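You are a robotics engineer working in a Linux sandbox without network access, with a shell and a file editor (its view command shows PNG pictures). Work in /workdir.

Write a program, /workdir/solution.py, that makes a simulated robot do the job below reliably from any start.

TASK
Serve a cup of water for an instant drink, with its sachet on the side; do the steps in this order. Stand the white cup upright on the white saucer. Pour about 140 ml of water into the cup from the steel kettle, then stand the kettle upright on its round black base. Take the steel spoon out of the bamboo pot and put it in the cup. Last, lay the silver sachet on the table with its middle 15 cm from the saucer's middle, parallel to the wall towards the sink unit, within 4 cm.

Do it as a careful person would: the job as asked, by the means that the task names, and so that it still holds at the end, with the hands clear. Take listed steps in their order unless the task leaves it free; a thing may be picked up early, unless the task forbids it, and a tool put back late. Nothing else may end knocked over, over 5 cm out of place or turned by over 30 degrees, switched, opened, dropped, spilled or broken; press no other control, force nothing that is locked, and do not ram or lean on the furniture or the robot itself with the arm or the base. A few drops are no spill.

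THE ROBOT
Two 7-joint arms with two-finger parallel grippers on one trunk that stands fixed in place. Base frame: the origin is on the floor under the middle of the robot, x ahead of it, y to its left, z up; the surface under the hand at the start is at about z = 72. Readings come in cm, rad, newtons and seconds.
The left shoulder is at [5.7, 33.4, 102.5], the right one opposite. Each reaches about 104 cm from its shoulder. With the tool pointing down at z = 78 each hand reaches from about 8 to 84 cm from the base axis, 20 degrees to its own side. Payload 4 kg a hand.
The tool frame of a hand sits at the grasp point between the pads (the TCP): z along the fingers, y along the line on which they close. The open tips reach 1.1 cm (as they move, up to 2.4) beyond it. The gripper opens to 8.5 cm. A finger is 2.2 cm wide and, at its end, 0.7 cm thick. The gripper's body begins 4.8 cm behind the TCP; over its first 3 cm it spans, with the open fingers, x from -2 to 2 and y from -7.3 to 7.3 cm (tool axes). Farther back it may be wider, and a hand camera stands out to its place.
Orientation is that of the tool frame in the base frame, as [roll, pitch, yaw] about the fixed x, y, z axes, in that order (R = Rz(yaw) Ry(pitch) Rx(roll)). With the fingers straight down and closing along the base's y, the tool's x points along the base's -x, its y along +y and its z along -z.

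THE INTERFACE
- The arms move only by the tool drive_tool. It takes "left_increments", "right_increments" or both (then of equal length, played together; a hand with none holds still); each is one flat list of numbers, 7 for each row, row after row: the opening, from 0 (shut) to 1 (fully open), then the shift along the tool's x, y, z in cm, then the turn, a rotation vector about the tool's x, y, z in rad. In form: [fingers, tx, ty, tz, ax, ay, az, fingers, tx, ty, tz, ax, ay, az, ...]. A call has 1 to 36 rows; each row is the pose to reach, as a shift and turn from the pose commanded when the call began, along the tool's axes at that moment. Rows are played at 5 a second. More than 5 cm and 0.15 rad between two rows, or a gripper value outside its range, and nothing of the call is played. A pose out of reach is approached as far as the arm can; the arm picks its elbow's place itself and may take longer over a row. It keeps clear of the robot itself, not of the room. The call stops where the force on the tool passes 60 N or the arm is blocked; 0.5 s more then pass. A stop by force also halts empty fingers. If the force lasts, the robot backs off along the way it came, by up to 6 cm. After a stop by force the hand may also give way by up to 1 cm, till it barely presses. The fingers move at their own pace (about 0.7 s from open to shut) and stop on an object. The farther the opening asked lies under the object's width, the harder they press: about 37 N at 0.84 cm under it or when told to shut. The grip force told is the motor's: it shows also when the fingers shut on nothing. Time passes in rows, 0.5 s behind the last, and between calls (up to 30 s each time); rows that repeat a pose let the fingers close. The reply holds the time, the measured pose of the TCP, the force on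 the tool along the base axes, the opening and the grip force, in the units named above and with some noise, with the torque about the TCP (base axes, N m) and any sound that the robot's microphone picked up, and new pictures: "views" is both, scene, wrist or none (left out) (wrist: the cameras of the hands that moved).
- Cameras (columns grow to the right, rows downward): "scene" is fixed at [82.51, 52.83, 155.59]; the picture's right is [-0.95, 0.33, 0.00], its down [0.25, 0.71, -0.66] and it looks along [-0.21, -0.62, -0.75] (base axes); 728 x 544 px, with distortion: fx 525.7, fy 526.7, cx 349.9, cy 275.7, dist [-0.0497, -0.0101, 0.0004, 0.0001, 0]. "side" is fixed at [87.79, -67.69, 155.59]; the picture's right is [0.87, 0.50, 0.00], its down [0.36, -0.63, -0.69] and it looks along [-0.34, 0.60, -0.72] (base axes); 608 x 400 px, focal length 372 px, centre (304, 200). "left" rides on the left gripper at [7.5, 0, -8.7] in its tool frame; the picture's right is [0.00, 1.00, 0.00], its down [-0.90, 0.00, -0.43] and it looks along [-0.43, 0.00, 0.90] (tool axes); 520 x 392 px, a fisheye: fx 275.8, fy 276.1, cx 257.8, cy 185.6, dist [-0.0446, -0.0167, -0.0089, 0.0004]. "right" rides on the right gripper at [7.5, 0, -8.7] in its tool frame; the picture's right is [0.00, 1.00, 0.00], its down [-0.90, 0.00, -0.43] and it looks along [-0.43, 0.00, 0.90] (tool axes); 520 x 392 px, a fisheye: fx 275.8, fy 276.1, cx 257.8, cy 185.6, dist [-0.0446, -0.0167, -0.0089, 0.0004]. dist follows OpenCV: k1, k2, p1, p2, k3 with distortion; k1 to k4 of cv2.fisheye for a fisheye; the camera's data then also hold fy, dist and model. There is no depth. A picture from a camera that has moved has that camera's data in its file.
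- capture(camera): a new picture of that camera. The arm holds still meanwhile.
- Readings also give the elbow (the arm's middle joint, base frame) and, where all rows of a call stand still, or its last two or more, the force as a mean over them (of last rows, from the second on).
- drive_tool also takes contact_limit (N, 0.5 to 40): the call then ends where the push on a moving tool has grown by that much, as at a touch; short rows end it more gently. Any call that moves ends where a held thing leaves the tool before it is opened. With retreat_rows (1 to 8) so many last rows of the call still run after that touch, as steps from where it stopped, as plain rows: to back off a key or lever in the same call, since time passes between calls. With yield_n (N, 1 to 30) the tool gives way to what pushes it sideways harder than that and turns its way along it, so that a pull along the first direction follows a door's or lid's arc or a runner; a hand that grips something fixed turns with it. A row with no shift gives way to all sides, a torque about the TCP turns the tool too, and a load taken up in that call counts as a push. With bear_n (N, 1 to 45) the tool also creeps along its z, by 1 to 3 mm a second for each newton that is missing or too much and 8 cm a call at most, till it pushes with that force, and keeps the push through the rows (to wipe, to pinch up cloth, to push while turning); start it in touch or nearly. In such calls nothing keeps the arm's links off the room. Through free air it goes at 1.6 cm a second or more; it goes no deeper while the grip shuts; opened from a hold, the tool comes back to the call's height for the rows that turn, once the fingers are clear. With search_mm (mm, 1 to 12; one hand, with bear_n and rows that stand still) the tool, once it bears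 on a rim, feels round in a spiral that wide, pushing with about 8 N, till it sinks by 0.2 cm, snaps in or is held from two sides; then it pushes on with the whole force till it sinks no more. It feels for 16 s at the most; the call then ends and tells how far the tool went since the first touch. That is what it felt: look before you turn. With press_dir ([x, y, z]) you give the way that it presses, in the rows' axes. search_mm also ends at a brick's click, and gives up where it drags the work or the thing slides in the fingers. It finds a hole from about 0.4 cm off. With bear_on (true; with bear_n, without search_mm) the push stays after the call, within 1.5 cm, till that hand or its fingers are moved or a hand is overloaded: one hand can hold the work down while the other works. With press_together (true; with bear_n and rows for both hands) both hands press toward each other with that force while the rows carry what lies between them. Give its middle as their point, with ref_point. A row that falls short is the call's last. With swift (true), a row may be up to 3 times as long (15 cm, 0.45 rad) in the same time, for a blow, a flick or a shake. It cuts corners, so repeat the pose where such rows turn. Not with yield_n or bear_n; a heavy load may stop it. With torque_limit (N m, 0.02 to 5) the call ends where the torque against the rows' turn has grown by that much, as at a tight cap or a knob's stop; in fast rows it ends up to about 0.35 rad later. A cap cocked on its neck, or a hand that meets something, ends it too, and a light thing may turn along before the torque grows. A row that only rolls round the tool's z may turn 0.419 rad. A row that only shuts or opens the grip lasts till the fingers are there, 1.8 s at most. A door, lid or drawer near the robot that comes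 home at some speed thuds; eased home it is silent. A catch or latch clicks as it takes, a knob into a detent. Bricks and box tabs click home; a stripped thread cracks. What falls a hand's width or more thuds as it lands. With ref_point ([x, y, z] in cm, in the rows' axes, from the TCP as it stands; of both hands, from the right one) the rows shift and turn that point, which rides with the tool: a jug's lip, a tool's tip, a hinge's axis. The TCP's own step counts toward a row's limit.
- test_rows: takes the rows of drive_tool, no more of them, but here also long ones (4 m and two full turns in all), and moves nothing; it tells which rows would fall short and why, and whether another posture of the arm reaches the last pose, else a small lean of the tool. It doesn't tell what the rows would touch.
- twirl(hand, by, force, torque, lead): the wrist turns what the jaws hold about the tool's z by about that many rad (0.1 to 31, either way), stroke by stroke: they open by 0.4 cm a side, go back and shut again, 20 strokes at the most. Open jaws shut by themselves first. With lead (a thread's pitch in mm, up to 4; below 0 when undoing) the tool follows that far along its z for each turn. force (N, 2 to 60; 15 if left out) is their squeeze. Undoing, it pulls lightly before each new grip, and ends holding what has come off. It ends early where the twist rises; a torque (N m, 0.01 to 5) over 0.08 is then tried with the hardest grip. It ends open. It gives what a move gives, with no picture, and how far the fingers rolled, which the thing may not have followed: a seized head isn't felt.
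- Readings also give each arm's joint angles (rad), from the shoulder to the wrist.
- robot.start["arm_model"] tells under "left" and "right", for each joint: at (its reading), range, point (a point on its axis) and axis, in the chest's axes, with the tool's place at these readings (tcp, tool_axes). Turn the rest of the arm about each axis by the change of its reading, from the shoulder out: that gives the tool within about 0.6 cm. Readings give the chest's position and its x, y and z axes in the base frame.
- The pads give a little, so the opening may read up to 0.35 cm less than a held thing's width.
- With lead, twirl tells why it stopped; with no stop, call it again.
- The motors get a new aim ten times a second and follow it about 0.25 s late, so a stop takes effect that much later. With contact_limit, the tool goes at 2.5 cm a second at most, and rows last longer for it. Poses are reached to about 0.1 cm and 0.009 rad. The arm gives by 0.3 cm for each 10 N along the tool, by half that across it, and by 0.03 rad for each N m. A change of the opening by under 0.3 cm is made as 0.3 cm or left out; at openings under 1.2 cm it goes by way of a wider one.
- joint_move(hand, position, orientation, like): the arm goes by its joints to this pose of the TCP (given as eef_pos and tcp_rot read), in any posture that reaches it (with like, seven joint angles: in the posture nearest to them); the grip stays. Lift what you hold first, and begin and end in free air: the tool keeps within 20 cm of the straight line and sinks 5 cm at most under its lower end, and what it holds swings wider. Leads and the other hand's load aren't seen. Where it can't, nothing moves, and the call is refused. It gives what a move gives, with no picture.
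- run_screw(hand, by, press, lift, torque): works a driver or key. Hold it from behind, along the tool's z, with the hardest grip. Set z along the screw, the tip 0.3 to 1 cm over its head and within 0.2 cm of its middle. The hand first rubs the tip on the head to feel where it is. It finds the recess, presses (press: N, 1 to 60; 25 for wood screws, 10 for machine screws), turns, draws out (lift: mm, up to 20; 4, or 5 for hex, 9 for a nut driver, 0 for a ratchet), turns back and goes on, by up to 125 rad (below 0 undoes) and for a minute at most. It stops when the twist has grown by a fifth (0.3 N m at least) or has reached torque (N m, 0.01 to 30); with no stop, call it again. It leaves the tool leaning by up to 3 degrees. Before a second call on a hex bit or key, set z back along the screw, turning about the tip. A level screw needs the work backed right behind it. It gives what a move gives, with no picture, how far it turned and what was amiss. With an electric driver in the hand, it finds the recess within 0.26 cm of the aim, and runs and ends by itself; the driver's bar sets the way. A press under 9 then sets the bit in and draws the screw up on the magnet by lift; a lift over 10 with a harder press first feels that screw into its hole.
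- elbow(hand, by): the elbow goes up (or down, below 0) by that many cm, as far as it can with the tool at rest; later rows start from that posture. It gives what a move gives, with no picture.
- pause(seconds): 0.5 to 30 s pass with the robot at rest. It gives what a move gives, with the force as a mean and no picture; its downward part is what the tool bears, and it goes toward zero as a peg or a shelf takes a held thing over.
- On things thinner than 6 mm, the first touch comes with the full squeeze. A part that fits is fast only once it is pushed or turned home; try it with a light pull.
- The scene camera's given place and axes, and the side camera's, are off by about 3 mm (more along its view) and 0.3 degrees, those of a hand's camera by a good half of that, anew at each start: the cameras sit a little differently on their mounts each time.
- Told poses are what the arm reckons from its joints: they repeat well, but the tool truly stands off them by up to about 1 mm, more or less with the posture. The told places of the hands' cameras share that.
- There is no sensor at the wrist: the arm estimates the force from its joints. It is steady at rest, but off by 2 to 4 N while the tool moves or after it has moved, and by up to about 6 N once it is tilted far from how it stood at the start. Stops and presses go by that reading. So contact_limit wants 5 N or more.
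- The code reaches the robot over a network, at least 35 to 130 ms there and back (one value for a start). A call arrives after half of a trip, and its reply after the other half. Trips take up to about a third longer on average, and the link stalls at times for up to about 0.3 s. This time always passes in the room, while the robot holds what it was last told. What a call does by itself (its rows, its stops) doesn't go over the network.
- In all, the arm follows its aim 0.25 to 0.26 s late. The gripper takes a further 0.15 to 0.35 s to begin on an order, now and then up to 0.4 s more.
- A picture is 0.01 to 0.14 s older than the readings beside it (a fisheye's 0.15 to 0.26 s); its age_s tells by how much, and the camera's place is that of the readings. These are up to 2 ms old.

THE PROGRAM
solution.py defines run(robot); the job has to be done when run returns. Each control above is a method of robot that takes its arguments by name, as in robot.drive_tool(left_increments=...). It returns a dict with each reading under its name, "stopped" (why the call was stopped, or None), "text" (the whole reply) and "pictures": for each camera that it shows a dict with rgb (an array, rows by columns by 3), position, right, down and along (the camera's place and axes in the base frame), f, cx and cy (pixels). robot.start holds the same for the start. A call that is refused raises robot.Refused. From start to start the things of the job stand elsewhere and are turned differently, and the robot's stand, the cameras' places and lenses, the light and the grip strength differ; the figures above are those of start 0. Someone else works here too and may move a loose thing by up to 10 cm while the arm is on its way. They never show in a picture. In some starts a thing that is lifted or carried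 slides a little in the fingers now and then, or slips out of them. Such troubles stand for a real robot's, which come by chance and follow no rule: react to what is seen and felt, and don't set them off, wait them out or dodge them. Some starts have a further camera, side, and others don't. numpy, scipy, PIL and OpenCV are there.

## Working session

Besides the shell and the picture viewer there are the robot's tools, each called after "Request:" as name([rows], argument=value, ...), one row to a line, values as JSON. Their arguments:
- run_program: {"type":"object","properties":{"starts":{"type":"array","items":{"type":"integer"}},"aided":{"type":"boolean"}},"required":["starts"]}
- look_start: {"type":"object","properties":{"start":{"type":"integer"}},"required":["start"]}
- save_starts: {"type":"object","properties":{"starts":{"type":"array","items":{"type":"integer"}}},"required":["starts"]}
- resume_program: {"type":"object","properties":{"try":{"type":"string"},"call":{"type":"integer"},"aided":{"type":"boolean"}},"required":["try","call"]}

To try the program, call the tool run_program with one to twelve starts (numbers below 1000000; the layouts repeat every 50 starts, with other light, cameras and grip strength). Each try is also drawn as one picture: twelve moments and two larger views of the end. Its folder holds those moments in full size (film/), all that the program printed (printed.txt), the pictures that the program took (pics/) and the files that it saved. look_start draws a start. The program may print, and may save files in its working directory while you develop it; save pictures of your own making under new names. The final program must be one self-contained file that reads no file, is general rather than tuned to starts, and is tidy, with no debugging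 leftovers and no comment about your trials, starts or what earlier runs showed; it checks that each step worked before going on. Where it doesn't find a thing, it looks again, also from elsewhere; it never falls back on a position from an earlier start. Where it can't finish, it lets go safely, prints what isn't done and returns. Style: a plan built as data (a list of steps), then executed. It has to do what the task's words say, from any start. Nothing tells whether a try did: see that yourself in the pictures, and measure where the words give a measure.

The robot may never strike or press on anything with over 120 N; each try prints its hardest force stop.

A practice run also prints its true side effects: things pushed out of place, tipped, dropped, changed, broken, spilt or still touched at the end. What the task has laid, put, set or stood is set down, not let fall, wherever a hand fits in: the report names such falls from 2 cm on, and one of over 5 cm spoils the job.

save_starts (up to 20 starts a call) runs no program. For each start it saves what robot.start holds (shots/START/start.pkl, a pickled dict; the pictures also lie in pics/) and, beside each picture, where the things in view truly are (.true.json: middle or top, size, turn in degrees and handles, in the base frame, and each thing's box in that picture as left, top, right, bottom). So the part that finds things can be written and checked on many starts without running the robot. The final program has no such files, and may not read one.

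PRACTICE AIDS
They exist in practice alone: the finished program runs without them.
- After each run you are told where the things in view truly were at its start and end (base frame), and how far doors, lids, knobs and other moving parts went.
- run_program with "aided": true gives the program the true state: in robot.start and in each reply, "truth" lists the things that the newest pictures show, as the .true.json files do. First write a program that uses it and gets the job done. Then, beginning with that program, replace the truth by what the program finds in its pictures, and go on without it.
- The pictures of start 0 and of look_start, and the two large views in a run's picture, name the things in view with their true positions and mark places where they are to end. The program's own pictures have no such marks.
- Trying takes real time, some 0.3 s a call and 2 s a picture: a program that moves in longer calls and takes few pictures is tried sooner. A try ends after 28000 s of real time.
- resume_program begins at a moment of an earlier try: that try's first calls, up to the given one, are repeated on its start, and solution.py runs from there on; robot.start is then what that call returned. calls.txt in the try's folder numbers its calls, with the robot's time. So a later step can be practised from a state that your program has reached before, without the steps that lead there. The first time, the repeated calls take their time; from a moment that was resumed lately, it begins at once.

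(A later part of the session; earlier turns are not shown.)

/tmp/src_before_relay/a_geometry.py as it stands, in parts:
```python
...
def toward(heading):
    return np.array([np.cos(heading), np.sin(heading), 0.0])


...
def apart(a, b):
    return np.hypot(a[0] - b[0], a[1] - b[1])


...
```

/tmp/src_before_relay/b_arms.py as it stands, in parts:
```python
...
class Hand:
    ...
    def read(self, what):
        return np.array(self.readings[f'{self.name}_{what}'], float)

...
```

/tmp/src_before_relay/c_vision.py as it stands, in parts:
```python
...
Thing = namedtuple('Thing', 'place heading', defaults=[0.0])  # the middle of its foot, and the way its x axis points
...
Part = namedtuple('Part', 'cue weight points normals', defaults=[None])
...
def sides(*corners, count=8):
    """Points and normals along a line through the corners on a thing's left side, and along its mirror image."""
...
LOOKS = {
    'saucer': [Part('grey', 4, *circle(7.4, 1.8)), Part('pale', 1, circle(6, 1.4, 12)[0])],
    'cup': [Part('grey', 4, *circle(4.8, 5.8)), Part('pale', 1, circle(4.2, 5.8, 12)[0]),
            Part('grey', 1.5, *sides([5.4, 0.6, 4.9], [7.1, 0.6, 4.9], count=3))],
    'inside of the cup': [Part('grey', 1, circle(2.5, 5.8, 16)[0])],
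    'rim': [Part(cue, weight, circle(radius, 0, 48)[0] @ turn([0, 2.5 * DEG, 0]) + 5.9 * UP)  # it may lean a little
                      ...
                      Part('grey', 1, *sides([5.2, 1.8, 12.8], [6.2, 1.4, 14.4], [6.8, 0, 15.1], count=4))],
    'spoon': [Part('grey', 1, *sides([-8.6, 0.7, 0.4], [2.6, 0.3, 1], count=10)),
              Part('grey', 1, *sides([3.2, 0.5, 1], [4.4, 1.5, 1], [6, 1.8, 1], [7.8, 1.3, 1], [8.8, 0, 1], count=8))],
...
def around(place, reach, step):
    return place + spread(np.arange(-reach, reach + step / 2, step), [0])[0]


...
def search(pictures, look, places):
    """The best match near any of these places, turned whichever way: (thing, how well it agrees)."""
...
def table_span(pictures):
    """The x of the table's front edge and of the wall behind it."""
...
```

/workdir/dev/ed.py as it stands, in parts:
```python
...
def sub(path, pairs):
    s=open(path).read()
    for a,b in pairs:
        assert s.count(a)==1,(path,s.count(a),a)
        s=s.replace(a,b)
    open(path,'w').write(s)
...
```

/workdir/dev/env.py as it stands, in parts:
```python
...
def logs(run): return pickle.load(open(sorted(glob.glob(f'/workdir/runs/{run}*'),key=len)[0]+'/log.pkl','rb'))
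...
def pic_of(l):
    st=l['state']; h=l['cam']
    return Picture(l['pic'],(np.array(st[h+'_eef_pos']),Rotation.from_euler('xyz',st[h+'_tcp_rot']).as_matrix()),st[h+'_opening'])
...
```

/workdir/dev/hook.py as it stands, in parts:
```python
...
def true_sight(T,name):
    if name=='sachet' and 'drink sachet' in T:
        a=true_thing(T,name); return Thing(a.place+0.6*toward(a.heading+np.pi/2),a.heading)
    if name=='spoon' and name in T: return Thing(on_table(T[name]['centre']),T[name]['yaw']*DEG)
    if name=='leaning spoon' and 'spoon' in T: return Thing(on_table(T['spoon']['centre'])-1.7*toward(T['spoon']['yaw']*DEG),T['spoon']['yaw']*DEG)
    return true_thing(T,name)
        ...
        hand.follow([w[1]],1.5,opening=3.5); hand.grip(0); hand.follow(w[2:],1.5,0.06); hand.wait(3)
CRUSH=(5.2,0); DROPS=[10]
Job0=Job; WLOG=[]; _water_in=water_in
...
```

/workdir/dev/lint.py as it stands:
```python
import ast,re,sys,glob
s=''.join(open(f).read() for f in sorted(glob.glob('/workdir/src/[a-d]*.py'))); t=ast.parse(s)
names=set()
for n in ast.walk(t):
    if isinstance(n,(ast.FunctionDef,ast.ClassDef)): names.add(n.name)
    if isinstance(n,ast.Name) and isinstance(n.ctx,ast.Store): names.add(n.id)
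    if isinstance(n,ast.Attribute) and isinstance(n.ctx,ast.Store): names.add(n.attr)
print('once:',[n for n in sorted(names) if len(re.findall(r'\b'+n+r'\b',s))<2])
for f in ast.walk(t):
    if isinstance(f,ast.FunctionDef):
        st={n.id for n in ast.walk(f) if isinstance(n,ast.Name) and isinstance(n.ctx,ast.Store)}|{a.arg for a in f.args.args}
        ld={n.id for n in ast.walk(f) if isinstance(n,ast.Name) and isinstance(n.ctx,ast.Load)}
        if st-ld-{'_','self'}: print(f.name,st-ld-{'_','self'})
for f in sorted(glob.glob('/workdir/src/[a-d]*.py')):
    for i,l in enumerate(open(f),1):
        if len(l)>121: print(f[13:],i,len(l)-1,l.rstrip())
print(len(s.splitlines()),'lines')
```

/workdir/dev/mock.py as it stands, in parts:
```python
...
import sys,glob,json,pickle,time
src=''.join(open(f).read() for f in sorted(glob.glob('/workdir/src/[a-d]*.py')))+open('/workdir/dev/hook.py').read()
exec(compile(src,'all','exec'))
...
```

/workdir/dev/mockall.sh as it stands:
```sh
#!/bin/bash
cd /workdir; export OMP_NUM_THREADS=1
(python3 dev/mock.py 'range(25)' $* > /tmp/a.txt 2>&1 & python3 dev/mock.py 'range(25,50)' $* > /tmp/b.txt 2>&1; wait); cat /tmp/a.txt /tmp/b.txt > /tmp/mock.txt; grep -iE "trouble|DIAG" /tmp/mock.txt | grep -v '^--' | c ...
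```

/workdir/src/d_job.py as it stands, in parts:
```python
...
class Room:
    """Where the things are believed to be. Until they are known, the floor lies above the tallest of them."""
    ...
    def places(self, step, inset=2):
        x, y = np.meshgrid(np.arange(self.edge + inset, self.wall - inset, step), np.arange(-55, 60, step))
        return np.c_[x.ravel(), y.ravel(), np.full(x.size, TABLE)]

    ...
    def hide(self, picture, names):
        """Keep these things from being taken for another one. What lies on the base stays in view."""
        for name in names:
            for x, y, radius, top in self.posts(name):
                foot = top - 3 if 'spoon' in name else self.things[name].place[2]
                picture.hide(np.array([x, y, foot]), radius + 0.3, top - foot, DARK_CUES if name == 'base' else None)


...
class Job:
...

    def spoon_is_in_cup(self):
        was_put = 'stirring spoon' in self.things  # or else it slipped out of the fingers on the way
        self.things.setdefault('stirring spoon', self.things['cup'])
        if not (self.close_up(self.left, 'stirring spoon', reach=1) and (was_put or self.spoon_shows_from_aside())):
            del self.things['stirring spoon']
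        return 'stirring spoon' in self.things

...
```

View /tmp/v.png

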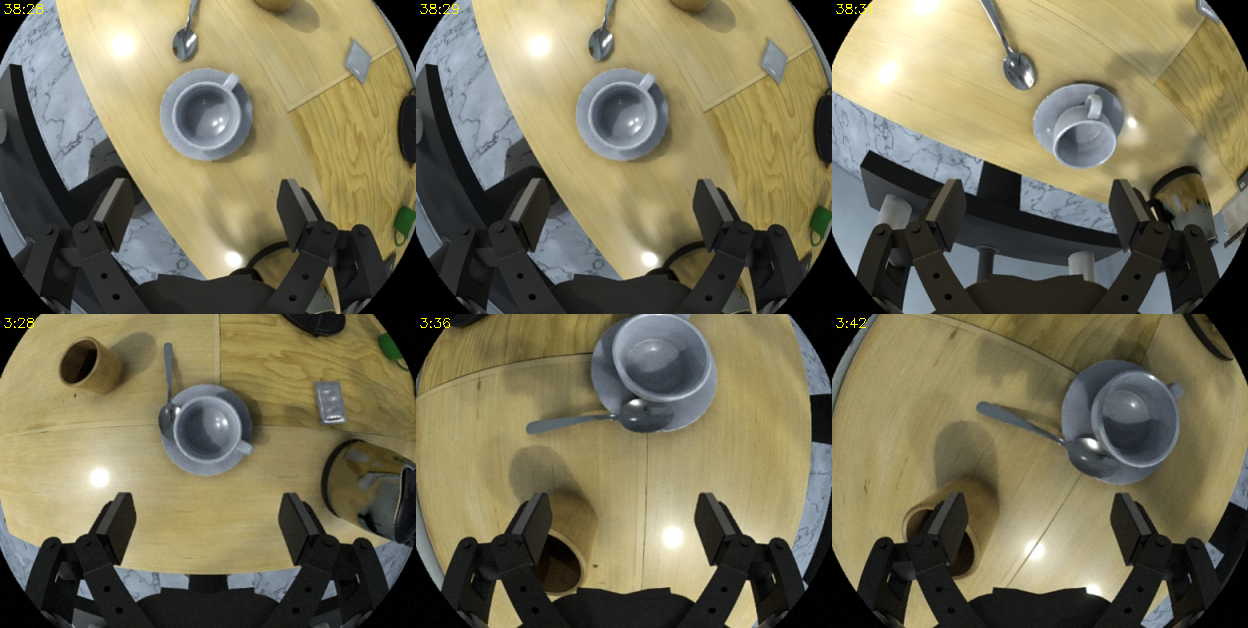

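```bash
cd /workdir; cat > /tmp/v.py <<'EOF'
exec(open('/workdir/dev/env.py').read())
H,B=LOOKS['spoon']
cap=sides([-8.8,0,0.4],[-8.5,0.7,0.4],count=1)
H2=H._replace(points=np.vstack([H.points,cap[0],cap[0]]),normals=np.vstack([H.normals,cap[1],cap[1]]))
V={'now':[H,B],'w1.6':[H._replace(weight=1.6),B],'cap1.6':[H2._replace(weight=1.6),B],'cap2.2':[H2._replace(weight=2.2),B]}
pos={k:[] for k in V}; neg={k:[] for k in V}
for run in ['046_start1','047_start3','047_start17','047_start20','047_start7','047_start4']:
    L=logs(run); n=0
    for l in L:
        if l['tag']!='spoon' or 'spoon' not in l['truth'] or 'things' not in l: continue
        t=true_sight(l['truth'],'spoon'); room=Room(); room.things={k:Thing(*v) for k,v in l['things'].items()}
        p=pic_of(l); room.hide(p,[o for o,th in room.things.items() if o!='spoon' and apart(th.place,t.place)>6])
        ons=apart(t.place+6*toward(t.heading),room.things['saucer'].place)<8
        n+=1
        if n>5: continue
        for k,v in V.items():
            LOOKS['spoon']=v; b,s=search([p],'spoon',around(t.place,6,1)); pos[k].append((ons,s,apart(b.place,t.place)))
    room=Room(); last=[l for l in L if 'things' in l][-1]; room.things={k:Thing(*v) for k,v in last['things'].items() if 'spoon' not in k}; ps=[pic_of(l) for l in L[:4]]; room.edge,room.wall=table_span(ps)
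    for p in ps: room.hide(p,list(room.things))
    for k,v in V.items():
        LOOKS['spoon']=v; b,s=search(ps,'spoon',room.places(1.3)); neg[k].append('%.2f@%.0f,%.0f'%(s,*b.place[:2]))
for k in V:
    a=np.array(pos[k]); on=a[:,0]>0
    print(k,'on saucer',a[on,1],a[on,2].round(1),'| free min %.2f maxerr %.1f'%(a[~on,1].min(),a[~on,2].max()),'\n   neg',*neg[k])
EOF
OMP_NUM_THREADS=1 python3 /tmp/v.py
```

```text
now on saucer [0.46 0.55] [0.4 0.5] | free min 0.00 maxerr 8.5 
   neg 0.55@55,60 0.37@77,33 0.39@44,12 0.31@83,33 0.39@58,28 0.56@55,60
w1.6 on saucer [0.57 0.63] [0.4 0.3] | free min 0.00 maxerr 8.5 
   neg 0.51@55,60 0.33@77,33 0.32@44,12 0.37@84,34 0.39@48,60 0.52@55,60
cap1.6 on saucer [0.57 0.61] [0.3 0.3] | free min 0.00 maxerr 8.5 
   neg 0.52@55,60 0.32@77,32 0.31@44,12 0.32@56,45 0.41@39,58 0.53@55,60
cap2.2 on saucer [0.64 0.67] [0.3 0.3] | free min 0.00 maxerr 8.5 
   neg 0.51@47,59 0.27@78,35 0.39@45,12 0.42@84,34 0.45@39,58 0.50@55,60
```

```bash
cd /workdir; cat > /tmp/e.py <<'EOF'
exec(open('/workdir/dev/ed.py').read())
sub('/workdir/src/c_vision.py',[("'spoon': [Part('grey', 1, *sides([-8.6","'spoon': [Part('grey', 1.8, *sides([-8.6")])
P='/workdir/src/d_job.py'
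sub(P,[("""    def spoon_is_in_cup(self):
""","""    def spoon_is_in_cup(self):
        if 'spoon' in self.things or 'leaning spoon' in self.things:  # it was not even picked up
            return False
""")])
sub('/workdir/dev/hook.py',[("DROPS=[10]","DROPS=[7.5]")])
EOF
python3 /tmp/e.py; python3 dev/lint.py; dev/build.sh 0 2 dropper force_relay 5 withdraw
```

```text
once: ['run']
1449 lines
```

Request:
run_program(starts=[3,17,1,4,20,7,38], aided=true)

```text
start 3: the program ran to its end; ended at 198 s after 132 calls; force stops 0; side effects: none; picture: runs/048_start3/film.png
truly, at the start (base frame, cm): cup middle [41.3, 23.9, 75.0], turned -113.0 degrees; saucer middle [64.1, 1.2, 72.9], turned -90.0 degrees; electric kettle middle [53.2, -31.2, 82.9], turned -133.0 degrees; kettle base top [93.4, -20.4, 73.6], turned 103.0 degrees; spoon middle [73.7, 21.1, 79.9], turned 142.0 degrees; drink sachet middle [70.8, -22.2, 72.5], turned 100.0 degrees; pale worktable top top [72.7, -9.0, 72.0], turned -90.0 degrees; kettle lid middle [55.6, -28.6, 92.6], turned to -0.0 degrees (shut 0.0, open 78.0); kettle switch middle [48.3, -36.4, 93.7], turned to 0.0 degrees (shut 0.0, open 14.0); bamboo pot middle [75.0, 20.0, 77.0], turned -90.0 degrees; tear strip middle [66.8, -22.9, 72.5], turned 100.0 degrees
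truly, at the end (base frame, cm): cup middle [63.6, -0.4, 75.5], turned -115.0 degrees; saucer middle [64.1, 1.2, 72.9], turned -90.0 degrees; electric kettle middle [53.2, -31.2, 82.9], turned -133.0 degrees; kettle base top [93.4, -20.4, 73.6], turned 103.0 degrees; spoon middle [68.0, 2.7, 78.1], turned -157.0 degrees; drink sachet middle [70.8, -22.2, 72.5], turned 100.0 degrees; pale worktable top top [72.7, -9.0, 72.0], turned -90.0 degrees; kettle switch middle [48.3, -36.4, 93.7], turned to 0.0 degrees (shut 0.0, open 14.0); kettle lid middle [55.6, -28.6, 92.6], turned to -0.0 degrees (shut 0.0, open 78.0)
truly, parts that move: kettle lid turns from 0 (shut) to 78 (open) degrees: -0 at the start, -0 to -0 on the way, -0 at the end; kettle switch turns from 0 (shut) to 14 (open) degrees: 0 at the start, 0 to 0 on the way, 0 at the end
  RELAY  lean 25 g0.97  DROP at 44.5: (array([-7.6, 38. ,  0.7]), 140.0, 6)
Trouble while trying to put the spoon in the cup: dropped.
  see#27 spoon off 2.1 sc 0.94 err 0.2 0
  lean 0 g1.12

start 17: the program ran to its end; ended at 227 s after 160 calls; force stops 0; side effects: none; picture: runs/048_start17/film.png
truly, at the start (base frame, cm): cup middle [42.5, 12.6, 75.0], turned 39.0 degrees; saucer middle [64.3, 3.2, 72.9], turned -90.0 degrees; electric kettle middle [60.7, -40.2, 82.9], turned -100.0 degrees; kettle base top [89.3, -18.4, 73.6], turned -74.0 degrees; spoon middle [73.7, 21.1, 79.9], turned 142.0 degrees; drink sachet middle [85.8, 4.0, 72.5], turned 122.0 degrees; pale worktable top top [72.7, -9.0, 72.0], turned -90.0 degrees; kettle lid middle [61.2, -36.8, 92.6], turned to -0.0 degrees (shut 0.0, open 78.0); kettle switch middle [59.5, -47.3, 93.7], turned to 0.0 degrees (shut 0.0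, open 14.0)
truly, at the end (base frame, cm): cup middle [65.4, 4.5, 75.5], turned 43.0 degrees; saucer middle [64.3, 3.2, 72.9], turned -90.0 degrees; electric kettle middle [60.7, -40.2, 82.9], turned -100.0 degrees; kettle base top [89.3, -18.4, 73.6], turned -74.0 degrees; spoon middle [65.1, 7.8, 78.1], turned -102.0 degrees; drink sachet middle [85.8, 4.0, 72.5], turned 122.0 degrees; pale worktable top top [72.7, -9.0, 72.0], turned -90.0 degrees; kettle switch middle [59.5, -47.3, 93.7], turned to 0.0 degrees (shut 0.0, open 14.0); kettle lid middle [61.2, -36.8, 92.6], turned to -0.0 degrees (shut 0.0, open 78.0)
truly, parts that move: kettle lid turns from 0 (shut) to 78 (open) degrees: -0 at the start, -0 to -0 on the way, -0 at the end; kettle switch turns from 0 (shut) to 14 (open) degrees: 0 at the start, 0 to 0 on the way, 0 at the end
  RELAY  lean 25 g1.36  DROP at 41.8: (array([ 2.1, 36.7,  0.7]), 123.0, 7)
Trouble while trying to put the spoon in the cup: dropped.
  see#27 spoon off 4.5 sc 0.82 err 0.3 1
  held#29 spoon 0.09 err 5.3
Trouble while trying to put the spoon in the cup: the spoon seems to have moved.
  see#35 spoon off 5.2 sc 0.97 err 0.1 0
  lean 0 g1.09  see#38 stirring spoon off 1.5 sc 1.00 err -1.0 0

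start 1: the program ran to its end; ended at 224 s after 149 calls; force stops 0; side effects: none; picture: runs/048_start1/film.png
truly, at the start (base frame, cm): cup middle [54.5, 38.1, 75.0], turned 6.0 degrees; saucer middle [42.6, -7.7, 72.9], turned -90.0 degrees; electric kettle middle [47.4, -40.3, 82.9], turned -30.0 degrees; kettle base top [90.6, -21.6, 73.6], turned -114.0 degrees; spoon middle [73.7, 16.1, 79.9], turned 142.0 degrees; drink sachet middle [63.4, 0.7, 72.5], turned -41.0 degrees; pale worktable top top [72.7, -14.0, 72.0], turned -90.0 degrees; kettle lid middle [44.4, -38.6, 92.6], turned to -0.0 degrees (shut 0.0, open 78.0); kettle switch middle [53.6, -43.8, 93.7], turned to 0.0 degrees (shut 0.0, open 14.0)
truly, at the end (base frame, cm): cup middle [43.9, -7.8, 75.5], turned 8.0 degrees; saucer middle [42.6, -7.7, 72.9], turned -90.0 degrees; electric kettle middle [47.4, -40.3, 82.9], turned -30.0 degrees; kettle base top [90.6, -21.6, 73.6], turned -114.0 degrees; spoon middle [43.4, -4.4, 79.0], turned -98.0 degrees; drink sachet middle [63.4, 0.7, 72.5], turned -41.0 degrees; pale worktable top top [72.7, -14.0, 72.0], turned -90.0 degrees; kettle lid middle [44.4, -38.6, 92.6], turned to -0.0 degrees (shut 0.0, open 78.0); kettle switch middle [53.6, -43.8, 93.7], turned to 0.0 degrees (shut 0.0, open 14.0)
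truly, parts that move: kettle lid turns from 0 (shut) to 78 (open) degrees: -0 at the start, -0 to -0 on the way, -0 at the end; kettle switch turns from 0 (shut) to 14 (open) degrees: 0 at the start, 0 to 0 on the way, 0 at the end
Trouble while trying to put the spoon in the cup: left hand: stopped in row 14 (left hand): the held thing left the tool; the commanded pose is now the measured one.
  see#22 spoon off 4.0 sc 0.98 err 0.4 1
  RELAY  lean 25 g0.84  DROP at 46.8: (array([13.8, 42.8,  0.7]), 155.0, 176)
Trouble while trying to put the spoon in the cup: dropped.
  see#33 spoon off 2.0 sc 0.99 err 0.3 0
  lean 0 g1.18

start 4: the program ran to its end; ended at 228 s after 165 calls; force stops 0; side effects: none; picture: runs/048_start4/film.png
truly, at the start (base frame, cm): cup middle [46.8, 34.2, 75.0], turned 92.0 degrees; saucer middle [52.5, 3.0, 72.9], turned -90.0 degrees; electric kettle middle [55.2, -33.5, 82.9], turned 53.0 degrees; kettle base top [93.8, -36.9, 73.6], turned -9.0 degrees; spoon middle [73.7, 16.1, 79.9], turned 142.0 degrees; drink sachet middle [94.5, 0.2, 72.5], turned 166.0 degrees; pale worktable top top [72.7, -14.0, 72.0], turned -90.0 degrees; kettle switch middle [59.5, -27.8, 93.7], turned to 0.0 degrees (shut 0.0, open 14.0); kettle lid middle [53.0, -36.3, 92.6], turned to -0.0 degrees (shut 0.0, open 78.0); bamboo pot middle [75.0, 15.0, 77.0], turned -90.0 degrees
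truly, at the end (base frame, cm): cup middle [52.2, 4.1, 75.5], turned 94.0 degrees; saucer middle [52.5, 3.0, 72.9], turned -90.0 degrees; electric kettle middle [55.2, -33.5, 82.9], turned 53.0 degrees; kettle base top [93.8, -36.9, 73.6], turned -9.0 degrees; spoon middle [54.8, 5.7, 79.1], turned -131.0 degrees; drink sachet middle [94.5, 0.2, 72.5], turned 166.0 degrees; pale worktable top top [72.7, -14.0, 72.0], turned -90.0 degrees; kettle lid middle [53.0, -36.3, 92.6], turned to -0.0 degrees (shut 0.0, open 78.0); kettle switch middle [59.5, -27.8, 93.7], turned to 0.0 degrees (shut 0.0, open 14.0)
truly, parts that move: kettle switch turns from 0 (shut) to 14 (open) degrees: 0 at the start, 0 to 0 on the way, 0 at the end; kettle lid turns from 0 (shut) to 78 (open) degrees: -0 at the start, -0 to -0 on the way, -0 at the end
  RELAYTrouble while trying to put the spoon in the cup: the left fingers closed to 0.0 cm.
  see#24 spoon off 7.7 sc 0.92 err 0.4 0
  lean 0 g1.08  DROP at 6.6: (array([ 5.8, 15. ,  0.7]), -139.0, 177)
Trouble while trying to put the spoon in the cup: dropped.
  see#28 stirring spoon off inf sc 0.49 err -1.0 0
  see#29 stirring spoon off inf sc 0.52 err -1.0 0
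  see#35 spoon off 8.6 sc 0.98 err 0.3 2
  see#36 spoon off 0.7 sc 0.95 err 0.9 1
  held#37 spoon 0.87 err 0.9
  lean 0 g1.24

start 20: the program ran to its end; ended at 241 s after 164 calls; force stops 0; side effects: none; picture: runs/048_start20/film.png
truly, at the start (base frame, cm): cup middle [50.7, 42.4, 75.0], turned -83.0 degrees; saucer middle [47.0, 13.8, 72.9], turned -90.0 degrees; electric kettle middle [68.5, -16.6, 82.9], turned -93.0 degrees; kettle base top [98.8, -31.9, 73.6], turned 28.0 degrees; spoon middle [78.7, 21.1, 79.9], turned 142.0 degrees; drink sachet middle [98.5, -1.1, 72.5], turned -130.0 degrees; pale worktable top top [77.7, -9.0, 72.0], turned -90.0 degrees; kettle lid middle [68.7, -13.1, 92.6], turned to -0.0 degrees (shut 0.0, open 78.0); kettle switch middle [68.2, -23.7, 93.7], turned to 0.0 degrees (shut 0.0, open 14.0); bamboo pot middle [80.0, 20.0, 77.0], turned -90.0 degrees
truly, at the end (base frame, cm): cup middle [47.6, 12.6, 75.5], turned -79.0 degrees; saucer middle [47.0, 13.8, 72.9], turned -90.0 degrees; electric kettle middle [68.5, -16.6, 82.9], turned -93.0 degrees; kettle base top [98.8, -31.9, 73.6], turned 28.0 degrees; spoon middle [51.4, 15.2, 78.1], turned -159.0 degrees; drink sachet middle [98.5, -1.1, 72.5], turned -130.0 degrees; pale worktable top top [77.7, -9.0, 72.0], turned -90.0 degrees; kettle switch middle [68.2, -23.7, 93.7], turned to 0.0 degrees (shut 0.0, open 14.0)
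truly, parts that move: kettle lid turns from 0 (shut) to 78 (open) degrees: -0 at the start, -0 to -0 on the way, -0 at the end; kettle switch turns from 0 (shut) to 14 (open) degrees: 0 at the start, 0 to 0 on the way, 0 at the end
  see#10 saucer off inf sc 0.28 err 1.2 0
  RELAY  lean 48 g1.32  DROP at 32.4: (array([19.5, 25.5,  0.7]), 147.0, 7)
Trouble while trying to put the spoon in the cup: dropped.
  see#27 spoon off 2.2 sc 0.94 err 0.4 0
  held#28 spoon 0.90 err 2.9
Trouble while trying to put the spoon in the cup: the left fingers closed to 0.0 cm.
  see#34 spoon off 9.3 sc 0.87 err 0.5 1
  lean 0 g1.16

start 7: the program ran to its end; ended at 210 s after 134 calls; force stops 0; side effects: none; picture: runs/048_start7/film.png
truly, at the start (base frame, cm): cup middle [34.4, 21.7, 75.0], turned 70.0 degrees; saucer middle [31.3, 0.6, 72.9], turned -90.0 degrees; electric kettle middle [40.5, -26.8, 82.9], turned 44.0 degrees; kettle base top [77.0, -28.7, 73.6], turned -156.0 degrees; spoon middle [58.7, 16.1, 79.9], turned 142.0 degrees; drink sachet middle [89.0, -9.5, 72.5], turned -140.0 degrees; pale worktable top top [57.7, -14.0, 72.0], turned -90.0 degrees; kettle switch middle [45.6, -21.8, 93.7], turned to 0.0 degrees (shut 0.0, open 14.0); kettle lid middle [38.0, -29.3, 92.6], turned to -0.0 degrees (shut 0.0, open 78.0); bamboo pot middle [60.0, 15.0, 77.0], turned -90.0 degrees
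truly, at the end (base frame, cm): cup middle [31.7, 1.5, 75.5], turned 70.0 degrees; saucer middle [31.3, 0.6, 72.9], turned -90.0 degrees; electric kettle middle [40.5, -26.8, 82.9], turned 44.0 degrees; kettle base top [77.0, -28.7, 73.6], turned -156.0 degrees; spoon middle [35.1, 2.4, 78.2], turned -155.0 degrees; drink sachet middle [89.0, -9.5, 72.5], turned -140.0 degrees; pale worktable top top [57.7, -14.0, 72.0], turned -90.0 degrees; kettle lid middle [38.0, -29.3, 92.6], turned to -0.0 degrees (shut 0.0, open 78.0); kettle switch middle [45.6, -21.8, 93.7], turned to 0.0 degrees (shut 0.0, open 14.0); mug middle [73.0, -52.0, 76.7], turned -150.0 degrees; kitchen scale middle [62.0, -75.0, 72.9], turned -90.0 degrees; kitchen scale tare button middle [53.4, -80.5, 73.9], slid to -0.0 (shut 0.0, open 0.2)
truly, parts that move: kettle switch turns from 0 (shut) to 14 (open) degrees: 0 at the start, 0 to 0 on the way, 0 at the end; kettle lid turns from 0 (shut) to 78 (open) degrees: -0 at the start, -0 to -0 on the way, -0 at the end; kitchen scale tare button slides from 0 (shut) to 2 (open) mm: -0 at the start, -0 to -0 on the way, -0 at the end
  RELAY  lean 25 g1.37  DROP at 37.6: (array([10.5, 29.3,  0.7]), 81.0, 6)
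Trouble while trying to put the spoon in the cup: dropped.
  see#27 spoon off 4.5 sc 0.97 err 0.1 0
  lean 0 g1.12

start 38: the program ran to its end; ended at 195 s after 134 calls; force stops 0; side effects: none; picture: runs/048_start38/film.png
truly, at the start (base frame, cm): cup middle [63.8, 35.2, 75.0], turned 23.0 degrees; saucer middle [52.5, 5.5, 72.9], turned -90.0 degrees; electric kettle middle [48.2, -28.2, 82.9], turned 128.0 degrees; kettle base top [100.9, -22.7, 73.6], turned -6.0 degrees; spoon middle [73.7, 21.1, 79.9], turned 142.0 degrees; drink sachet middle [86.1, 0.4, 72.5], turned -60.0 degrees; pale worktable top top [72.7, -9.0, 72.0], turned -90.0 degrees; kettle switch middle [43.8, -22.6, 93.7], turned to 0.0 degrees (shut 0.0, open 14.0); kettle lid middle [50.3, -31.0, 92.6], turned to -0.0 degrees (shut 0.0, open 78.0); bamboo pot middle [75.0, 20.0, 77.0], turned -90.0 degrees
truly, at the end (base frame, cm): cup middle [53.7, 5.8, 75.5], turned 25.0 degrees; saucer middle [52.5, 5.5, 72.9], turned -90.0 degrees; electric kettle middle [48.2, -28.2, 82.9], turned 128.0 degrees; kettle base top [100.9, -22.7, 73.6], turned -6.0 degrees; spoon middle [54.1, 9.3, 78.1], turned -112.0 degrees; drink sachet middle [86.1, 0.4, 72.5], turned -60.0 degrees; pale worktable top top [72.7, -9.0, 72.0], turned -90.0 degrees; kettle lid middle [50.3, -31.0, 92.6], turned to -0.0 degrees (shut 0.0, open 78.0); kettle switch middle [43.8, -22.6, 93.7], turned to 0.0 degrees (shut 0.0, open 14.0)
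truly, parts that move: kettle switch turns from 0 (shut) to 14 (open) degrees: 0 at the start, 0 to 0 on the way, 0 at the end; kettle lid turns from 0 (shut) to 78 (open) degrees: -0 at the start, -0 to -0 on the way, -0 at the end
  RELAY  lean 48 g1.33  DROP at 34.0: (array([14.9, 30.1,  0.7]), 154.0, 6)
Trouble while trying to put the spoon in the cup: dropped.
  see#27 spoon off 3.3 sc 0.91 err 0.1 0
  lean 0 g1.16
```

```bash
cd /workdir; N=40 dev/mockall.sh $(cat dev/steps); cat src/[a-d]*.py > solution.py; cp solution.py /tmp/final_b.py; python3 dev/lint.py
```

```text
bad []
bad []
mean sim 378.48 max 453
once: ['run']
1449 lines
```

Request:
run_program(starts=[323,324,325,326,327,328,329,330,331,332,333,334])

```text
start 323: the program ran to its end; ended at 488 s after 299 calls; force stops 0; side effects: none; picture: runs/049_start323/film.png
truly, at the start (base frame, cm): cup middle [59.1, 31.7, 75.0], turned 128.0 degrees; saucer middle [69.1, 4.6, 72.9], turned -90.0 degrees; electric kettle middle [46.8, 1.3, 82.9], turned 53.0 degrees; kettle base top [93.2, -29.9, 74.2], turned 77.0 degrees; spoon middle [73.7, 21.1, 79.9], turned 142.0 degrees; drink sachet middle [93.8, 11.7, 72.5], turned 99.0 degrees; pale worktable top top [72.8, -9.0, 72.0], turned -90.0 degrees; kettle lid middle [44.6, -1.5, 92.6], turned to -0.0 degrees (shut 0.0, open 78.0); kettle switch middle [51.1, 7.0, 93.7], turned to 0.0 degrees (shut 0.0, open 14.0)
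truly, at the end (base frame, cm): cup middle [68.7, 5.8, 75.5], turned 125.0 degrees; saucer middle [69.1, 4.6, 72.9], turned -90.0 degrees; electric kettle middle [90.3, -28.4, 85.4], turned 136.0 degrees; kettle base top [93.1, -30.0, 74.0], turned 77.0 degrees; spoon middle [72.0, 8.2, 78.1], turned -130.0 degrees; drink sachet middle [69.2, -9.7, 72.5], turned -171.0 degrees; pale worktable top top [72.8, -9.0, 72.0], turned -90.0 degrees
truly, parts that move: kettle lid turns from 0 (shut) to 78 (open) degrees: -0 at the start, -0 to -0 on the way, -0 at the end; kettle switch turns from 0 (shut) to 14 (open) degrees: 0 at the start, 0 to 0 on the way, -0 at the end; kitchen scale tare button slides from 0 (shut) to 2 (open) mm: -0 at the start, -0 to -0 on the way, -0 at the end
The cup is served.

start 324: the program ran to its end; ended at 437 s after 262 calls; force stops 0; side effects: none; picture: runs/049_start324/film.png
truly, at the start (base frame, cm): cup middle [59.5, 39.7, 75.0], turned 128.0 degrees; saucer middle [47.6, -2.8, 72.9], turned -90.0 degrees; electric kettle middle [52.3, -30.9, 82.9], turned 47.0 degrees; kettle base top [80.7, -26.1, 73.6], turned -145.0 degrees; spoon middle [73.7, 21.1, 79.9], turned 142.0 degrees; drink sachet middle [88.6, -0.7, 72.5], turned 36.0 degrees; pale worktable top top [72.7, -9.0, 72.0], turned -90.0 degrees; kettle switch middle [57.2, -25.7, 93.7], turned to 0.0 degrees (shut 0.0, open 14.0); kettle lid middle [49.9, -33.5, 92.6], turned to -0.0 degrees (shut 0.0, open 78.0); bamboo pot middle [75.0, 20.0, 77.0], turned -90.0 degrees
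truly, at the end (base frame, cm): cup middle [46.6, -1.6, 75.5], turned 127.0 degrees; saucer middle [47.6, -2.8, 72.9], turned -90.0 degrees; electric kettle middle [77.7, -25.3, 84.5], turned 159.0 degrees; kettle base top [80.7, -26.2, 73.6], turned -145.0 degrees; spoon middle [51.4, -1.2, 78.1], turned -162.0 degrees; drink sachet middle [47.0, -18.1, 72.5], turned -54.0 degrees; pale worktable top top [72.7, -9.0, 72.0], turned -90.0 degrees; kettle switch middle [71.0, -22.6, 95.4], turned to 0.0 degrees (shut 0.0, open 14.0)
truly, parts that move: kettle switch turns from 0 (shut) to 14 (open) degrees: 0 at the start, 0 to 0 on the way, 0 at the end; kettle lid turns from 0 (shut) to 78 (open) degrees: -0 at the start, -0 to -0 on the way, -0 at the end; kitchen scale tare button slides from 0 (shut) to 2 (open) mm: -0 at the start, -0 to -0 on the way, -0 at the end
The cup is served.

start 325: the program ran to its end; ended at 487 s after 297 calls; force stops 0; side effects: none; picture: runs/049_start325/film.png
truly, at the start (base frame, cm): cup middle [42.5, 37.9, 75.0], turned -165.0 degrees; saucer middle [44.9, 9.5, 72.9], turned -90.0 degrees; electric kettle middle [56.9, -24.5, 82.9], turned -14.0 degrees; kettle base top [91.5, -12.2, 73.6], turned 121.0 degrees; spoon middle [73.7, 26.1, 79.9], turned 141.0 degrees; drink sachet middle [84.5, 27.1, 72.5], turned 18.0 degrees; pale worktable top top [72.7, -4.0, 72.0], turned -90.0 degrees; kettle lid middle [53.5, -23.6, 92.6], turned to -0.0 degrees (shut 0.0, open 78.0); kettle switch middle [63.8, -26.2, 93.7], turned to 0.0 degrees (shut 0.0, open 14.0)
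truly, at the end (base frame, cm): cup middle [43.7, 9.1, 75.5], turned -163.0 degrees; saucer middle [44.9, 9.5, 72.9], turned -90.0 degrees; electric kettle middle [88.9, -10.2, 84.5], turned 148.0 degrees; kettle base top [91.5, -12.2, 73.6], turned 121.0 degrees; spoon middle [48.8, 11.8, 78.2], turned -152.0 degrees; drink sachet middle [45.2, -6.1, 72.5], turned 19.0 degrees; pale worktable top top [72.7, -4.0, 72.0], turned -90.0 degrees; kitchen scale tare button middle [68.4, -70.5, 73.9], slid to -0.0 (shut 0.0, open 0.2)
truly, parts that move: kettle lid turns from 0 (shut) to 78 (open) degrees: -0 at the start, -0 to -0 on the way, -0 at the end; kettle switch turns from 0 (shut) to 14 (open) degrees: 0 at the start, 0 to 0 on the way, 0 at the end; kitchen scale tare button slides from 0 (shut) to 2 (open) mm: -0 at the start, -0 to -0 on the way, -0 at the end
The cup is served.

start 326: the program ran to its end; ended at 516 s after 322 calls; force stops 0; side effects: none; picture: runs/049_start326/film.png
truly, at the start (base frame, cm): cup middle [44.2, 36.3, 75.0], turned 19.0 degrees; saucer middle [54.2, -4.3, 72.9], turned -90.0 degrees; electric kettle middle [52.0, -42.2, 82.9], turned -106.0 degrees; kettle base top [96.0, -23.7, 73.6], turned -132.0 degrees; spoon middle [73.7, 16.1, 79.9], turned 142.0 degrees; drink sachet middle [93.5, -8.9, 72.5], turned 155.0 degrees; pale worktable top top [72.7, -14.0, 72.0], turned -90.0 degrees; kettle lid middle [53.0, -38.9, 92.6], turned to -0.0 degrees (shut 0.0, open 78.0); kettle switch middle [50.0, -49.1, 93.7], turned to 0.0 degrees (shut 0.0, open 14.0)
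truly, at the end (base frame, cm): cup middle [55.6, -4.1, 75.5], turned 9.0 degrees; saucer middle [54.2, -4.3, 72.9], turned -90.0 degrees; electric kettle middle [93.4, -21.6, 84.5], turned 139.0 degrees; kettle base top [96.0, -23.7, 73.6], turned -132.0 degrees; spoon middle [56.3, -0.6, 78.1], turned -120.0 degrees; drink sachet middle [54.3, -19.9, 72.5], turned 172.0 degrees; pale worktable top top [72.7, -14.0, 72.0], turned -90.0 degrees
truly, parts that move: kettle lid turns from 0 (shut) to 78 (open) degrees: -0 at the start, -0 to -0 on the way, -0 at the end; kettle switch turns from 0 (shut) to 14 (open) degrees: 0 at the start, 0 to 0 on the way, 0 at the end
Trouble while trying to lay the sachet beside the saucer: right hand: stopped in row 14 (right hand): the held thing left the tool; the commanded pose is now the measured one.
The cup is served.

start 327: the program ran to its end; ended at 445 s after 286 calls; force stops 0; side effects: none; picture: runs/049_start327/film.png
truly, at the start (base frame, cm): cup middle [69.7, 33.0, 75.0], turned -12.0 degrees; saucer middle [52.5, 6.9, 72.9], turned -90.0 degrees; electric kettle middle [47.4, -17.7, 82.9], turned -164.0 degrees; kettle base top [89.5, -22.0, 73.6], turned 168.0 degrees; spoon middle [73.7, 21.1, 79.9], turned 142.0 degrees; drink sachet middle [82.0, 7.7, 72.5], turned 4.0 degrees; pale worktable top top [72.7, -9.0, 72.0], turned -90.0 degrees; kettle lid middle [50.7, -16.7, 92.6], turned to -0.0 degrees (shut 0.0, open 78.0); kettle switch middle [40.5, -19.8, 93.7], turned to 0.0 degrees (shut 0.0, open 14.0)
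truly, at the end (base frame, cm): cup middle [54.1, 6.7, 75.5], turned -9.0 degrees; saucer middle [52.5, 6.9, 72.9], turned -90.0 degrees; electric kettle middle [86.6, -19.7, 84.5], turned 138.0 degrees; kettle base top [89.4, -21.9, 73.6], turned 167.0 degrees; spoon middle [56.3, 9.3, 78.1], turned -146.0 degrees; drink sachet middle [53.3, -8.6, 72.5], turned 48.0 degrees; pale worktable top top [72.7, -9.0, 72.0], turned -90.0 degrees
truly, parts that move: kettle lid turns from 0 (shut) to 78 (open) degrees: -0 at the start, -0 to -0 on the way, -0 at the end; kettle switch turns from 0 (shut) to 14 (open) degrees: 0 at the start, 0 to 0 on the way, 0 at the end; kitchen scale tare button slides from 0 (shut) to 2 (open) mm: -0 at the start, -0 to -0 on the way, -0 at the end
Trouble while trying to put the spoon in the cup: left hand: stopped in row 22 (left hand): the held thing left the tool; the commanded pose is now the measured one.
The cup is served.

start 328: the program ran to its end; ended at 495 s after 302 calls; force stops 0; side effects: none; picture: runs/049_start328/film.png
truly, at the start (base frame, cm): cup middle [52.1, 49.4, 75.0], turned 137.0 degrees; saucer middle [65.5, 4.8, 72.9], turned -90.0 degrees; electric kettle middle [50.5, -36.9, 82.9], turned 59.0 degrees; kettle base top [89.8, -24.4, 73.6], turned 21.0 degrees; spoon middle [73.7, 21.1, 79.9], turned 141.0 degrees; drink sachet middle [83.6, 6.6, 72.5], turned -146.0 degrees; pale worktable top top [72.7, -9.0, 72.0], turned -90.0 degrees; kettle switch middle [54.2, -30.8, 93.7], turned to 0.0 degrees (shut 0.0, open 14.0); kettle lid middle [48.7, -39.9, 92.6], turned to -0.0 degrees (shut 0.0, open 78.0)
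truly, at the end (base frame, cm): cup middle [64.6, 5.5, 75.5], turned 134.0 degrees; saucer middle [65.5, 4.8, 72.9], turned -90.0 degrees; electric kettle middle [87.0, -23.0, 84.5], turned 148.0 degrees; kettle base top [89.8, -24.4, 73.6], turned 21.0 degrees; spoon middle [67.6, 8.3, 78.1], turned -122.0 degrees; drink sachet middle [65.4, -10.2, 72.5], turned -145.0 degrees; pale worktable top top [72.7, -9.0, 72.0], turned -90.0 degrees
truly, parts that move: kettle switch turns from 0 (shut) to 14 (open) degrees: 0 at the start, 0 to 0 on the way, 0 at the end; kettle lid turns from 0 (shut) to 78 (open) degrees: -0 at the start, -0 to -0 on the way, -0 at the end
Trouble while trying to stand the cup on the saucer: the left fingers closed to 0.0 cm.
The cup is served.

start 329: the program ran to its end; ended at 498 s after 308 calls; force stops 0; side effects: none; picture: runs/049_start329/film.png
truly, at the start (base frame, cm): cup middle [47.9, 41.2, 75.0], turned 77.0 degrees; saucer middle [50.8, 5.8, 72.9], turned -90.0 degrees; electric kettle middle [51.1, -16.7, 82.9], turned 166.0 degrees; kettle base top [84.0, -13.8, 73.6], turned 140.0 degrees; spoon middle [68.7, 26.1, 79.9], turned 141.0 degrees; drink sachet middle [81.9, 18.0, 72.5], turned -98.0 degrees; pale worktable top top [67.7, -4.0, 72.0], turned -90.0 degrees; kettle switch middle [44.2, -15.1, 93.7], turned to 0.0 degrees (shut 0.0, open 14.0); kettle lid middle [54.5, -17.6, 92.6], turned to -0.0 degrees (shut 0.0, open 78.0); bamboo pot middle [70.0, 25.0, 77.0], turned -90.0 degrees
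truly, at the end (base frame, cm): cup middle [51.4, 7.0, 75.5], turned 70.0 degrees; saucer middle [50.8, 5.8, 72.9], turned -90.0 degrees; electric kettle middle [81.3, -11.7, 84.5], turned 138.0 degrees; kettle base top [84.0, -13.8, 73.6], turned 140.0 degrees; spoon middle [54.8, 7.7, 78.1], turned -155.0 degrees; drink sachet middle [50.7, -9.6, 72.5], turned -6.0 degrees; pale worktable top top [67.7, -4.0, 72.0], turned -90.0 degrees; kitchen scale tare button middle [63.4, -70.5, 73.9], slid to -0.0 (shut 0.0, open 0.2)
truly, parts that move: kettle switch turns from 0 (shut) to 14 (open) degrees: 0 at the start, 0 to 0 on the way, 0 at the end; kettle lid turns from 0 (shut) to 78 (open) degrees: -0 at the start, -0 to -0 on the way, -0 at the end; kitchen scale tare button slides from 0 (shut) to 2 (open) mm: -0 at the start, -0 to -0 on the way, -0 at the end
Trouble while trying to stand the cup on the saucer: the cup seems to have moved.
The cup is served.

start 330: the program ran to its end; ended at 537 s after 342 calls; force stops 0; side effects: none; picture: runs/049_start330/film.png
truly, at the start (base frame, cm): cup middle [43.4, 11.9, 75.0], turned 30.0 degrees; saucer middle [59.4, 12.6, 72.9], turned -90.0 degrees; electric kettle middle [51.7, -19.0, 82.9], turned -8.0 degrees; kettle base top [81.5, -31.5, 73.6], turned -67.0 degrees; spoon middle [73.7, 16.1, 79.9], turned 142.0 degrees; drink sachet middle [87.3, -12.0, 72.5], turned 29.0 degrees; pale worktable top top [72.7, -14.0, 72.0], turned -90.0 degrees; kettle lid middle [48.3, -18.5, 92.6], turned to -0.0 degrees (shut 0.0, open 78.0); kettle switch middle [58.8, -20.0, 93.7], turned to 0.0 degrees (shut 0.0, open 14.0)
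truly, at the end (base frame, cm): cup middle [60.7, 13.2, 75.5], turned 30.0 degrees; saucer middle [59.4, 12.6, 72.9], turned -90.0 degrees; electric kettle middle [78.9, -29.5, 84.5], turned 146.0 degrees; kettle base top [81.5, -31.5, 73.6], turned -67.0 degrees; spoon middle [60.7, 16.7, 78.1], turned -108.0 degrees; drink sachet middle [59.1, -3.4, 72.5], turned -17.0 degrees; pale worktable top top [72.7, -14.0, 72.0], turned -90.0 degrees; kettle switch middle [73.0, -25.5, 95.3], turned to 0.0 degrees (shut 0.0, open 14.0); kettle lid middle [81.8, -31.5, 94.2], turned to -0.0 degrees (shut 0.0, open 78.0)
truly, parts that move: kettle lid turns from 0 (shut) to 78 (open) degrees: -0 at the start, -0 to -0 on the way, -0 at the end; kettle switch turns from 0 (shut) to 14 (open) degrees: 0 at the start, 0 to 0 on the way, 0 at the end
Trouble while trying to put the spoon in the cup: left hand: stopped in row 5 (left hand): the held thing left the tool; the commanded pose is now the measured one.
Trouble while trying to put the spoon in the cup: left hand: stopped in row 5 (left hand): the held thing left the tool; the commanded pose is now the measured one.
The cup is served.

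start 331: the program ran to its end; ended at 459 s after 289 calls; force stops 0; side effects: none; picture: runs/049_start331/film.png
truly, at the start (base frame, cm): cup middle [46.7, 16.2, 75.0], turned 168.0 degrees; saucer middle [62.9, 4.1, 72.9], turned -90.0 degrees; electric kettle middle [53.0, -25.3, 82.9], turned 121.0 degrees; kettle base top [88.8, -31.9, 73.6], turned -2.0 degrees; spoon middle [68.7, 21.1, 79.9], turned 142.0 degrees; drink sachet middle [89.2, 6.2, 72.5], turned 113.0 degrees; pale worktable top top [67.7, -9.0, 72.0], turned -90.0 degrees; kettle switch middle [49.4, -19.2, 93.7], turned to 0.0 degrees (shut 0.0, open 14.0); kettle lid middle [54.8, -28.3, 92.6], turned to -0.0 degrees (shut 0.0, open 78.0); bamboo pot middle [70.0, 20.0, 77.0], turned -90.0 degrees
truly, at the end (base frame, cm): cup middle [61.7, 4.2, 75.5], turned 170.0 degrees; saucer middle [62.9, 4.1, 72.9], turned -90.0 degrees; electric kettle middle [85.8, -30.4, 84.5], turned 148.0 degrees; kettle base top [88.8, -32.0, 73.6], turned -1.0 degrees; spoon middle [64.8, 7.2, 79.0], turned -118.0 degrees; drink sachet middle [63.6, -10.7, 72.5], turned 113.0 degrees; pale worktable top top [67.7, -9.0, 72.0], turned -90.0 degrees; kettle switch middle [79.8, -26.7, 95.4], turned to 0.0 degrees (shut 0.0, open 14.0); kitchen scale tare button middle [63.4, -75.5, 73.9], slid to -0.0 (shut 0.0, open 0.2)
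truly, parts that move: kettle switch turns from 0 (shut) to 14 (open) degrees: 0 at the start, 0 to 0 on the way, 0 at the end; kettle lid turns from 0 (shut) to 78 (open) degrees: -0 at the start, -0 to -0 on the way, -0 at the end; kitchen scale tare button slides from 0 (shut) to 2 (open) mm: -0 at the start, -0 to -0 on the way, -0 at the end
Trouble while trying to put the spoon in the cup: left hand: stopped in row 25 (left hand): the held thing left the tool; the commanded pose is now the measured one.
The cup is served.

start 332: the program ran to its end; ended at 515 s after 331 calls; force stops 0; side effects: none; picture: runs/049_start332/film.png
truly, at the start (base frame, cm): cup middle [56.1, 30.0, 75.0], turned 49.0 degrees; saucer middle [62.4, 5.4, 72.9], turned -90.0 degrees; electric kettle middle [45.3, -20.3, 82.9], turned 131.0 degrees; kettle base top [93.6, -30.0, 74.3], turned 110.0 degrees; spoon middle [73.7, 21.1, 79.9], turned 141.0 degrees; drink sachet middle [88.8, 23.4, 72.5], turned -98.0 degrees; pale worktable top top [72.7, -9.0, 72.0], turned -90.0 degrees; kettle switch middle [40.6, -14.9, 93.7], turned to 0.0 degrees (shut 0.0, open 14.0); kettle lid middle [47.6, -23.0, 92.6], turned to -0.0 degrees (shut 0.0, open 78.0); bamboo pot middle [75.0, 20.0, 77.0], turned -90.0 degrees
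truly, at the end (base frame, cm): cup middle [63.4, 6.2, 75.5], turned 51.0 degrees; saucer middle [62.4, 5.4, 72.9], turned -90.0 degrees; electric kettle middle [91.0, -27.1, 85.2], turned 139.0 degrees; kettle base top [93.3, -30.0, 74.2], turned 112.0 degrees; spoon middle [66.5, 3.4, 78.1], turned 152.0 degrees; drink sachet middle [62.4, -9.0, 72.5], turned 173.0 degrees; pale worktable top top [72.7, -9.0, 72.0], turned -90.0 degrees
truly, parts that move: kettle switch turns from 0 (shut) to 14 (open) degrees: 0 at the start, 0 to 0 on the way, 0 at the end; kettle lid turns from 0 (shut) to 78 (open) degrees: -0 at the start, -0 to -0 on the way, -0 at the end
Trouble while trying to put the spoon in the cup: the left fingers closed to 0.0 cm.
The cup is served.

start 333: the program ran to its end; ended at 426 s after 274 calls; force stops 0; side effects: none; picture: runs/049_start333/film.png
truly, at the start (base frame, cm): cup middle [66.2, 37.3, 75.0], turned 27.0 degrees; saucer middle [52.4, 8.3, 72.9], turned -90.0 degrees; electric kettle middle [50.4, -33.7, 82.9], turned -150.0 degrees; kettle base top [98.9, -16.6, 73.6], turned 179.0 degrees; spoon middle [73.7, 21.1, 79.9], turned 141.0 degrees; drink sachet middle [71.4, 3.1, 72.5], turned -167.0 degrees; pale worktable top top [72.7, -9.0, 72.0], turned -90.0 degrees; kettle lid middle [53.4, -32.0, 92.6], turned to -0.0 degrees (shut 0.0, open 78.0); kettle switch middle [44.2, -37.3, 93.7], turned to 0.0 degrees (shut 0.0, open 14.0); bamboo pot middle [75.0, 20.0, 77.0], turned -90.0 degrees
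truly, at the end (base frame, cm): cup middle [53.6, 8.9, 75.5], turned 29.0 degrees; saucer middle [52.4, 8.3, 72.9], turned -90.0 degrees; electric kettle middle [96.6, -13.9, 84.5], turned 128.0 degrees; kettle base top [98.9, -16.6, 73.6], turned 179.0 degrees; spoon middle [53.6, 12.4, 78.1], turned -108.0 degrees; drink sachet middle [52.2, -6.2, 72.5], turned -168.0 degrees; pale worktable top top [72.7, -9.0, 72.0], turned -90.0 degrees
truly, parts that move: kettle lid turns from 0 (shut) to 78 (open) degrees: -0 at the start, -0 to -0 on the way, -0 at the end; kettle switch turns from 0 (shut) to 14 (open) degrees: 0 at the start, 0 to 0 on the way, 0 at the end
The cup is served.

start 334: the program ran to its end; ended at 460 s after 289 calls; force stops 0; side effects: none; picture: runs/049_start334/film.png
truly, at the start (base frame, cm): cup middle [48.0, 20.0, 75.0], turned -85.0 degrees; saucer middle [52.9, 4.3, 72.9], turned -90.0 degrees; electric kettle middle [49.4, -30.4, 82.9], turned 57.0 degrees; kettle base top [98.5, -21.7, 73.6], turned 179.0 degrees; spoon middle [73.7, 16.1, 79.9], turned 142.0 degrees; drink sachet middle [81.7, -16.6, 72.5], turned 138.0 degrees; pale worktable top top [72.7, -14.0, 72.0], turned -90.0 degrees; kettle switch middle [53.2, -24.4, 93.7], turned to 0.0 degrees (shut 0.0, open 14.0); kettle lid middle [47.5, -33.3, 92.6], turned to -0.0 degrees (shut 0.0, open 78.0); bamboo pot middle [75.0, 15.0, 77.0], turned -90.0 degrees
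truly, at the end (base frame, cm): cup middle [53.1, 2.9, 75.5], turned -84.0 degrees; saucer middle [52.9, 4.3, 72.9], turned -90.0 degrees; electric kettle middle [96.3, -19.2, 84.5], turned 127.0 degrees; kettle base top [98.5, -21.7, 73.6], turned 179.0 degrees; spoon middle [55.6, 7.6, 78.1], turned -126.0 degrees; drink sachet middle [53.0, -10.1, 72.5], turned -177.0 degrees; pale worktable top top [72.7, -14.0, 72.0], turned -90.0 degrees
truly, parts that move: kettle switch turns from 0 (shut) to 14 (open) degrees: 0 at the start, 0 to 0 on the way, 0 at the end; kettle lid turns from 0 (shut) to 78 (open) degrees: -0 at the start, -0 to -0 on the way, -0 at the end
The cup is served.
```

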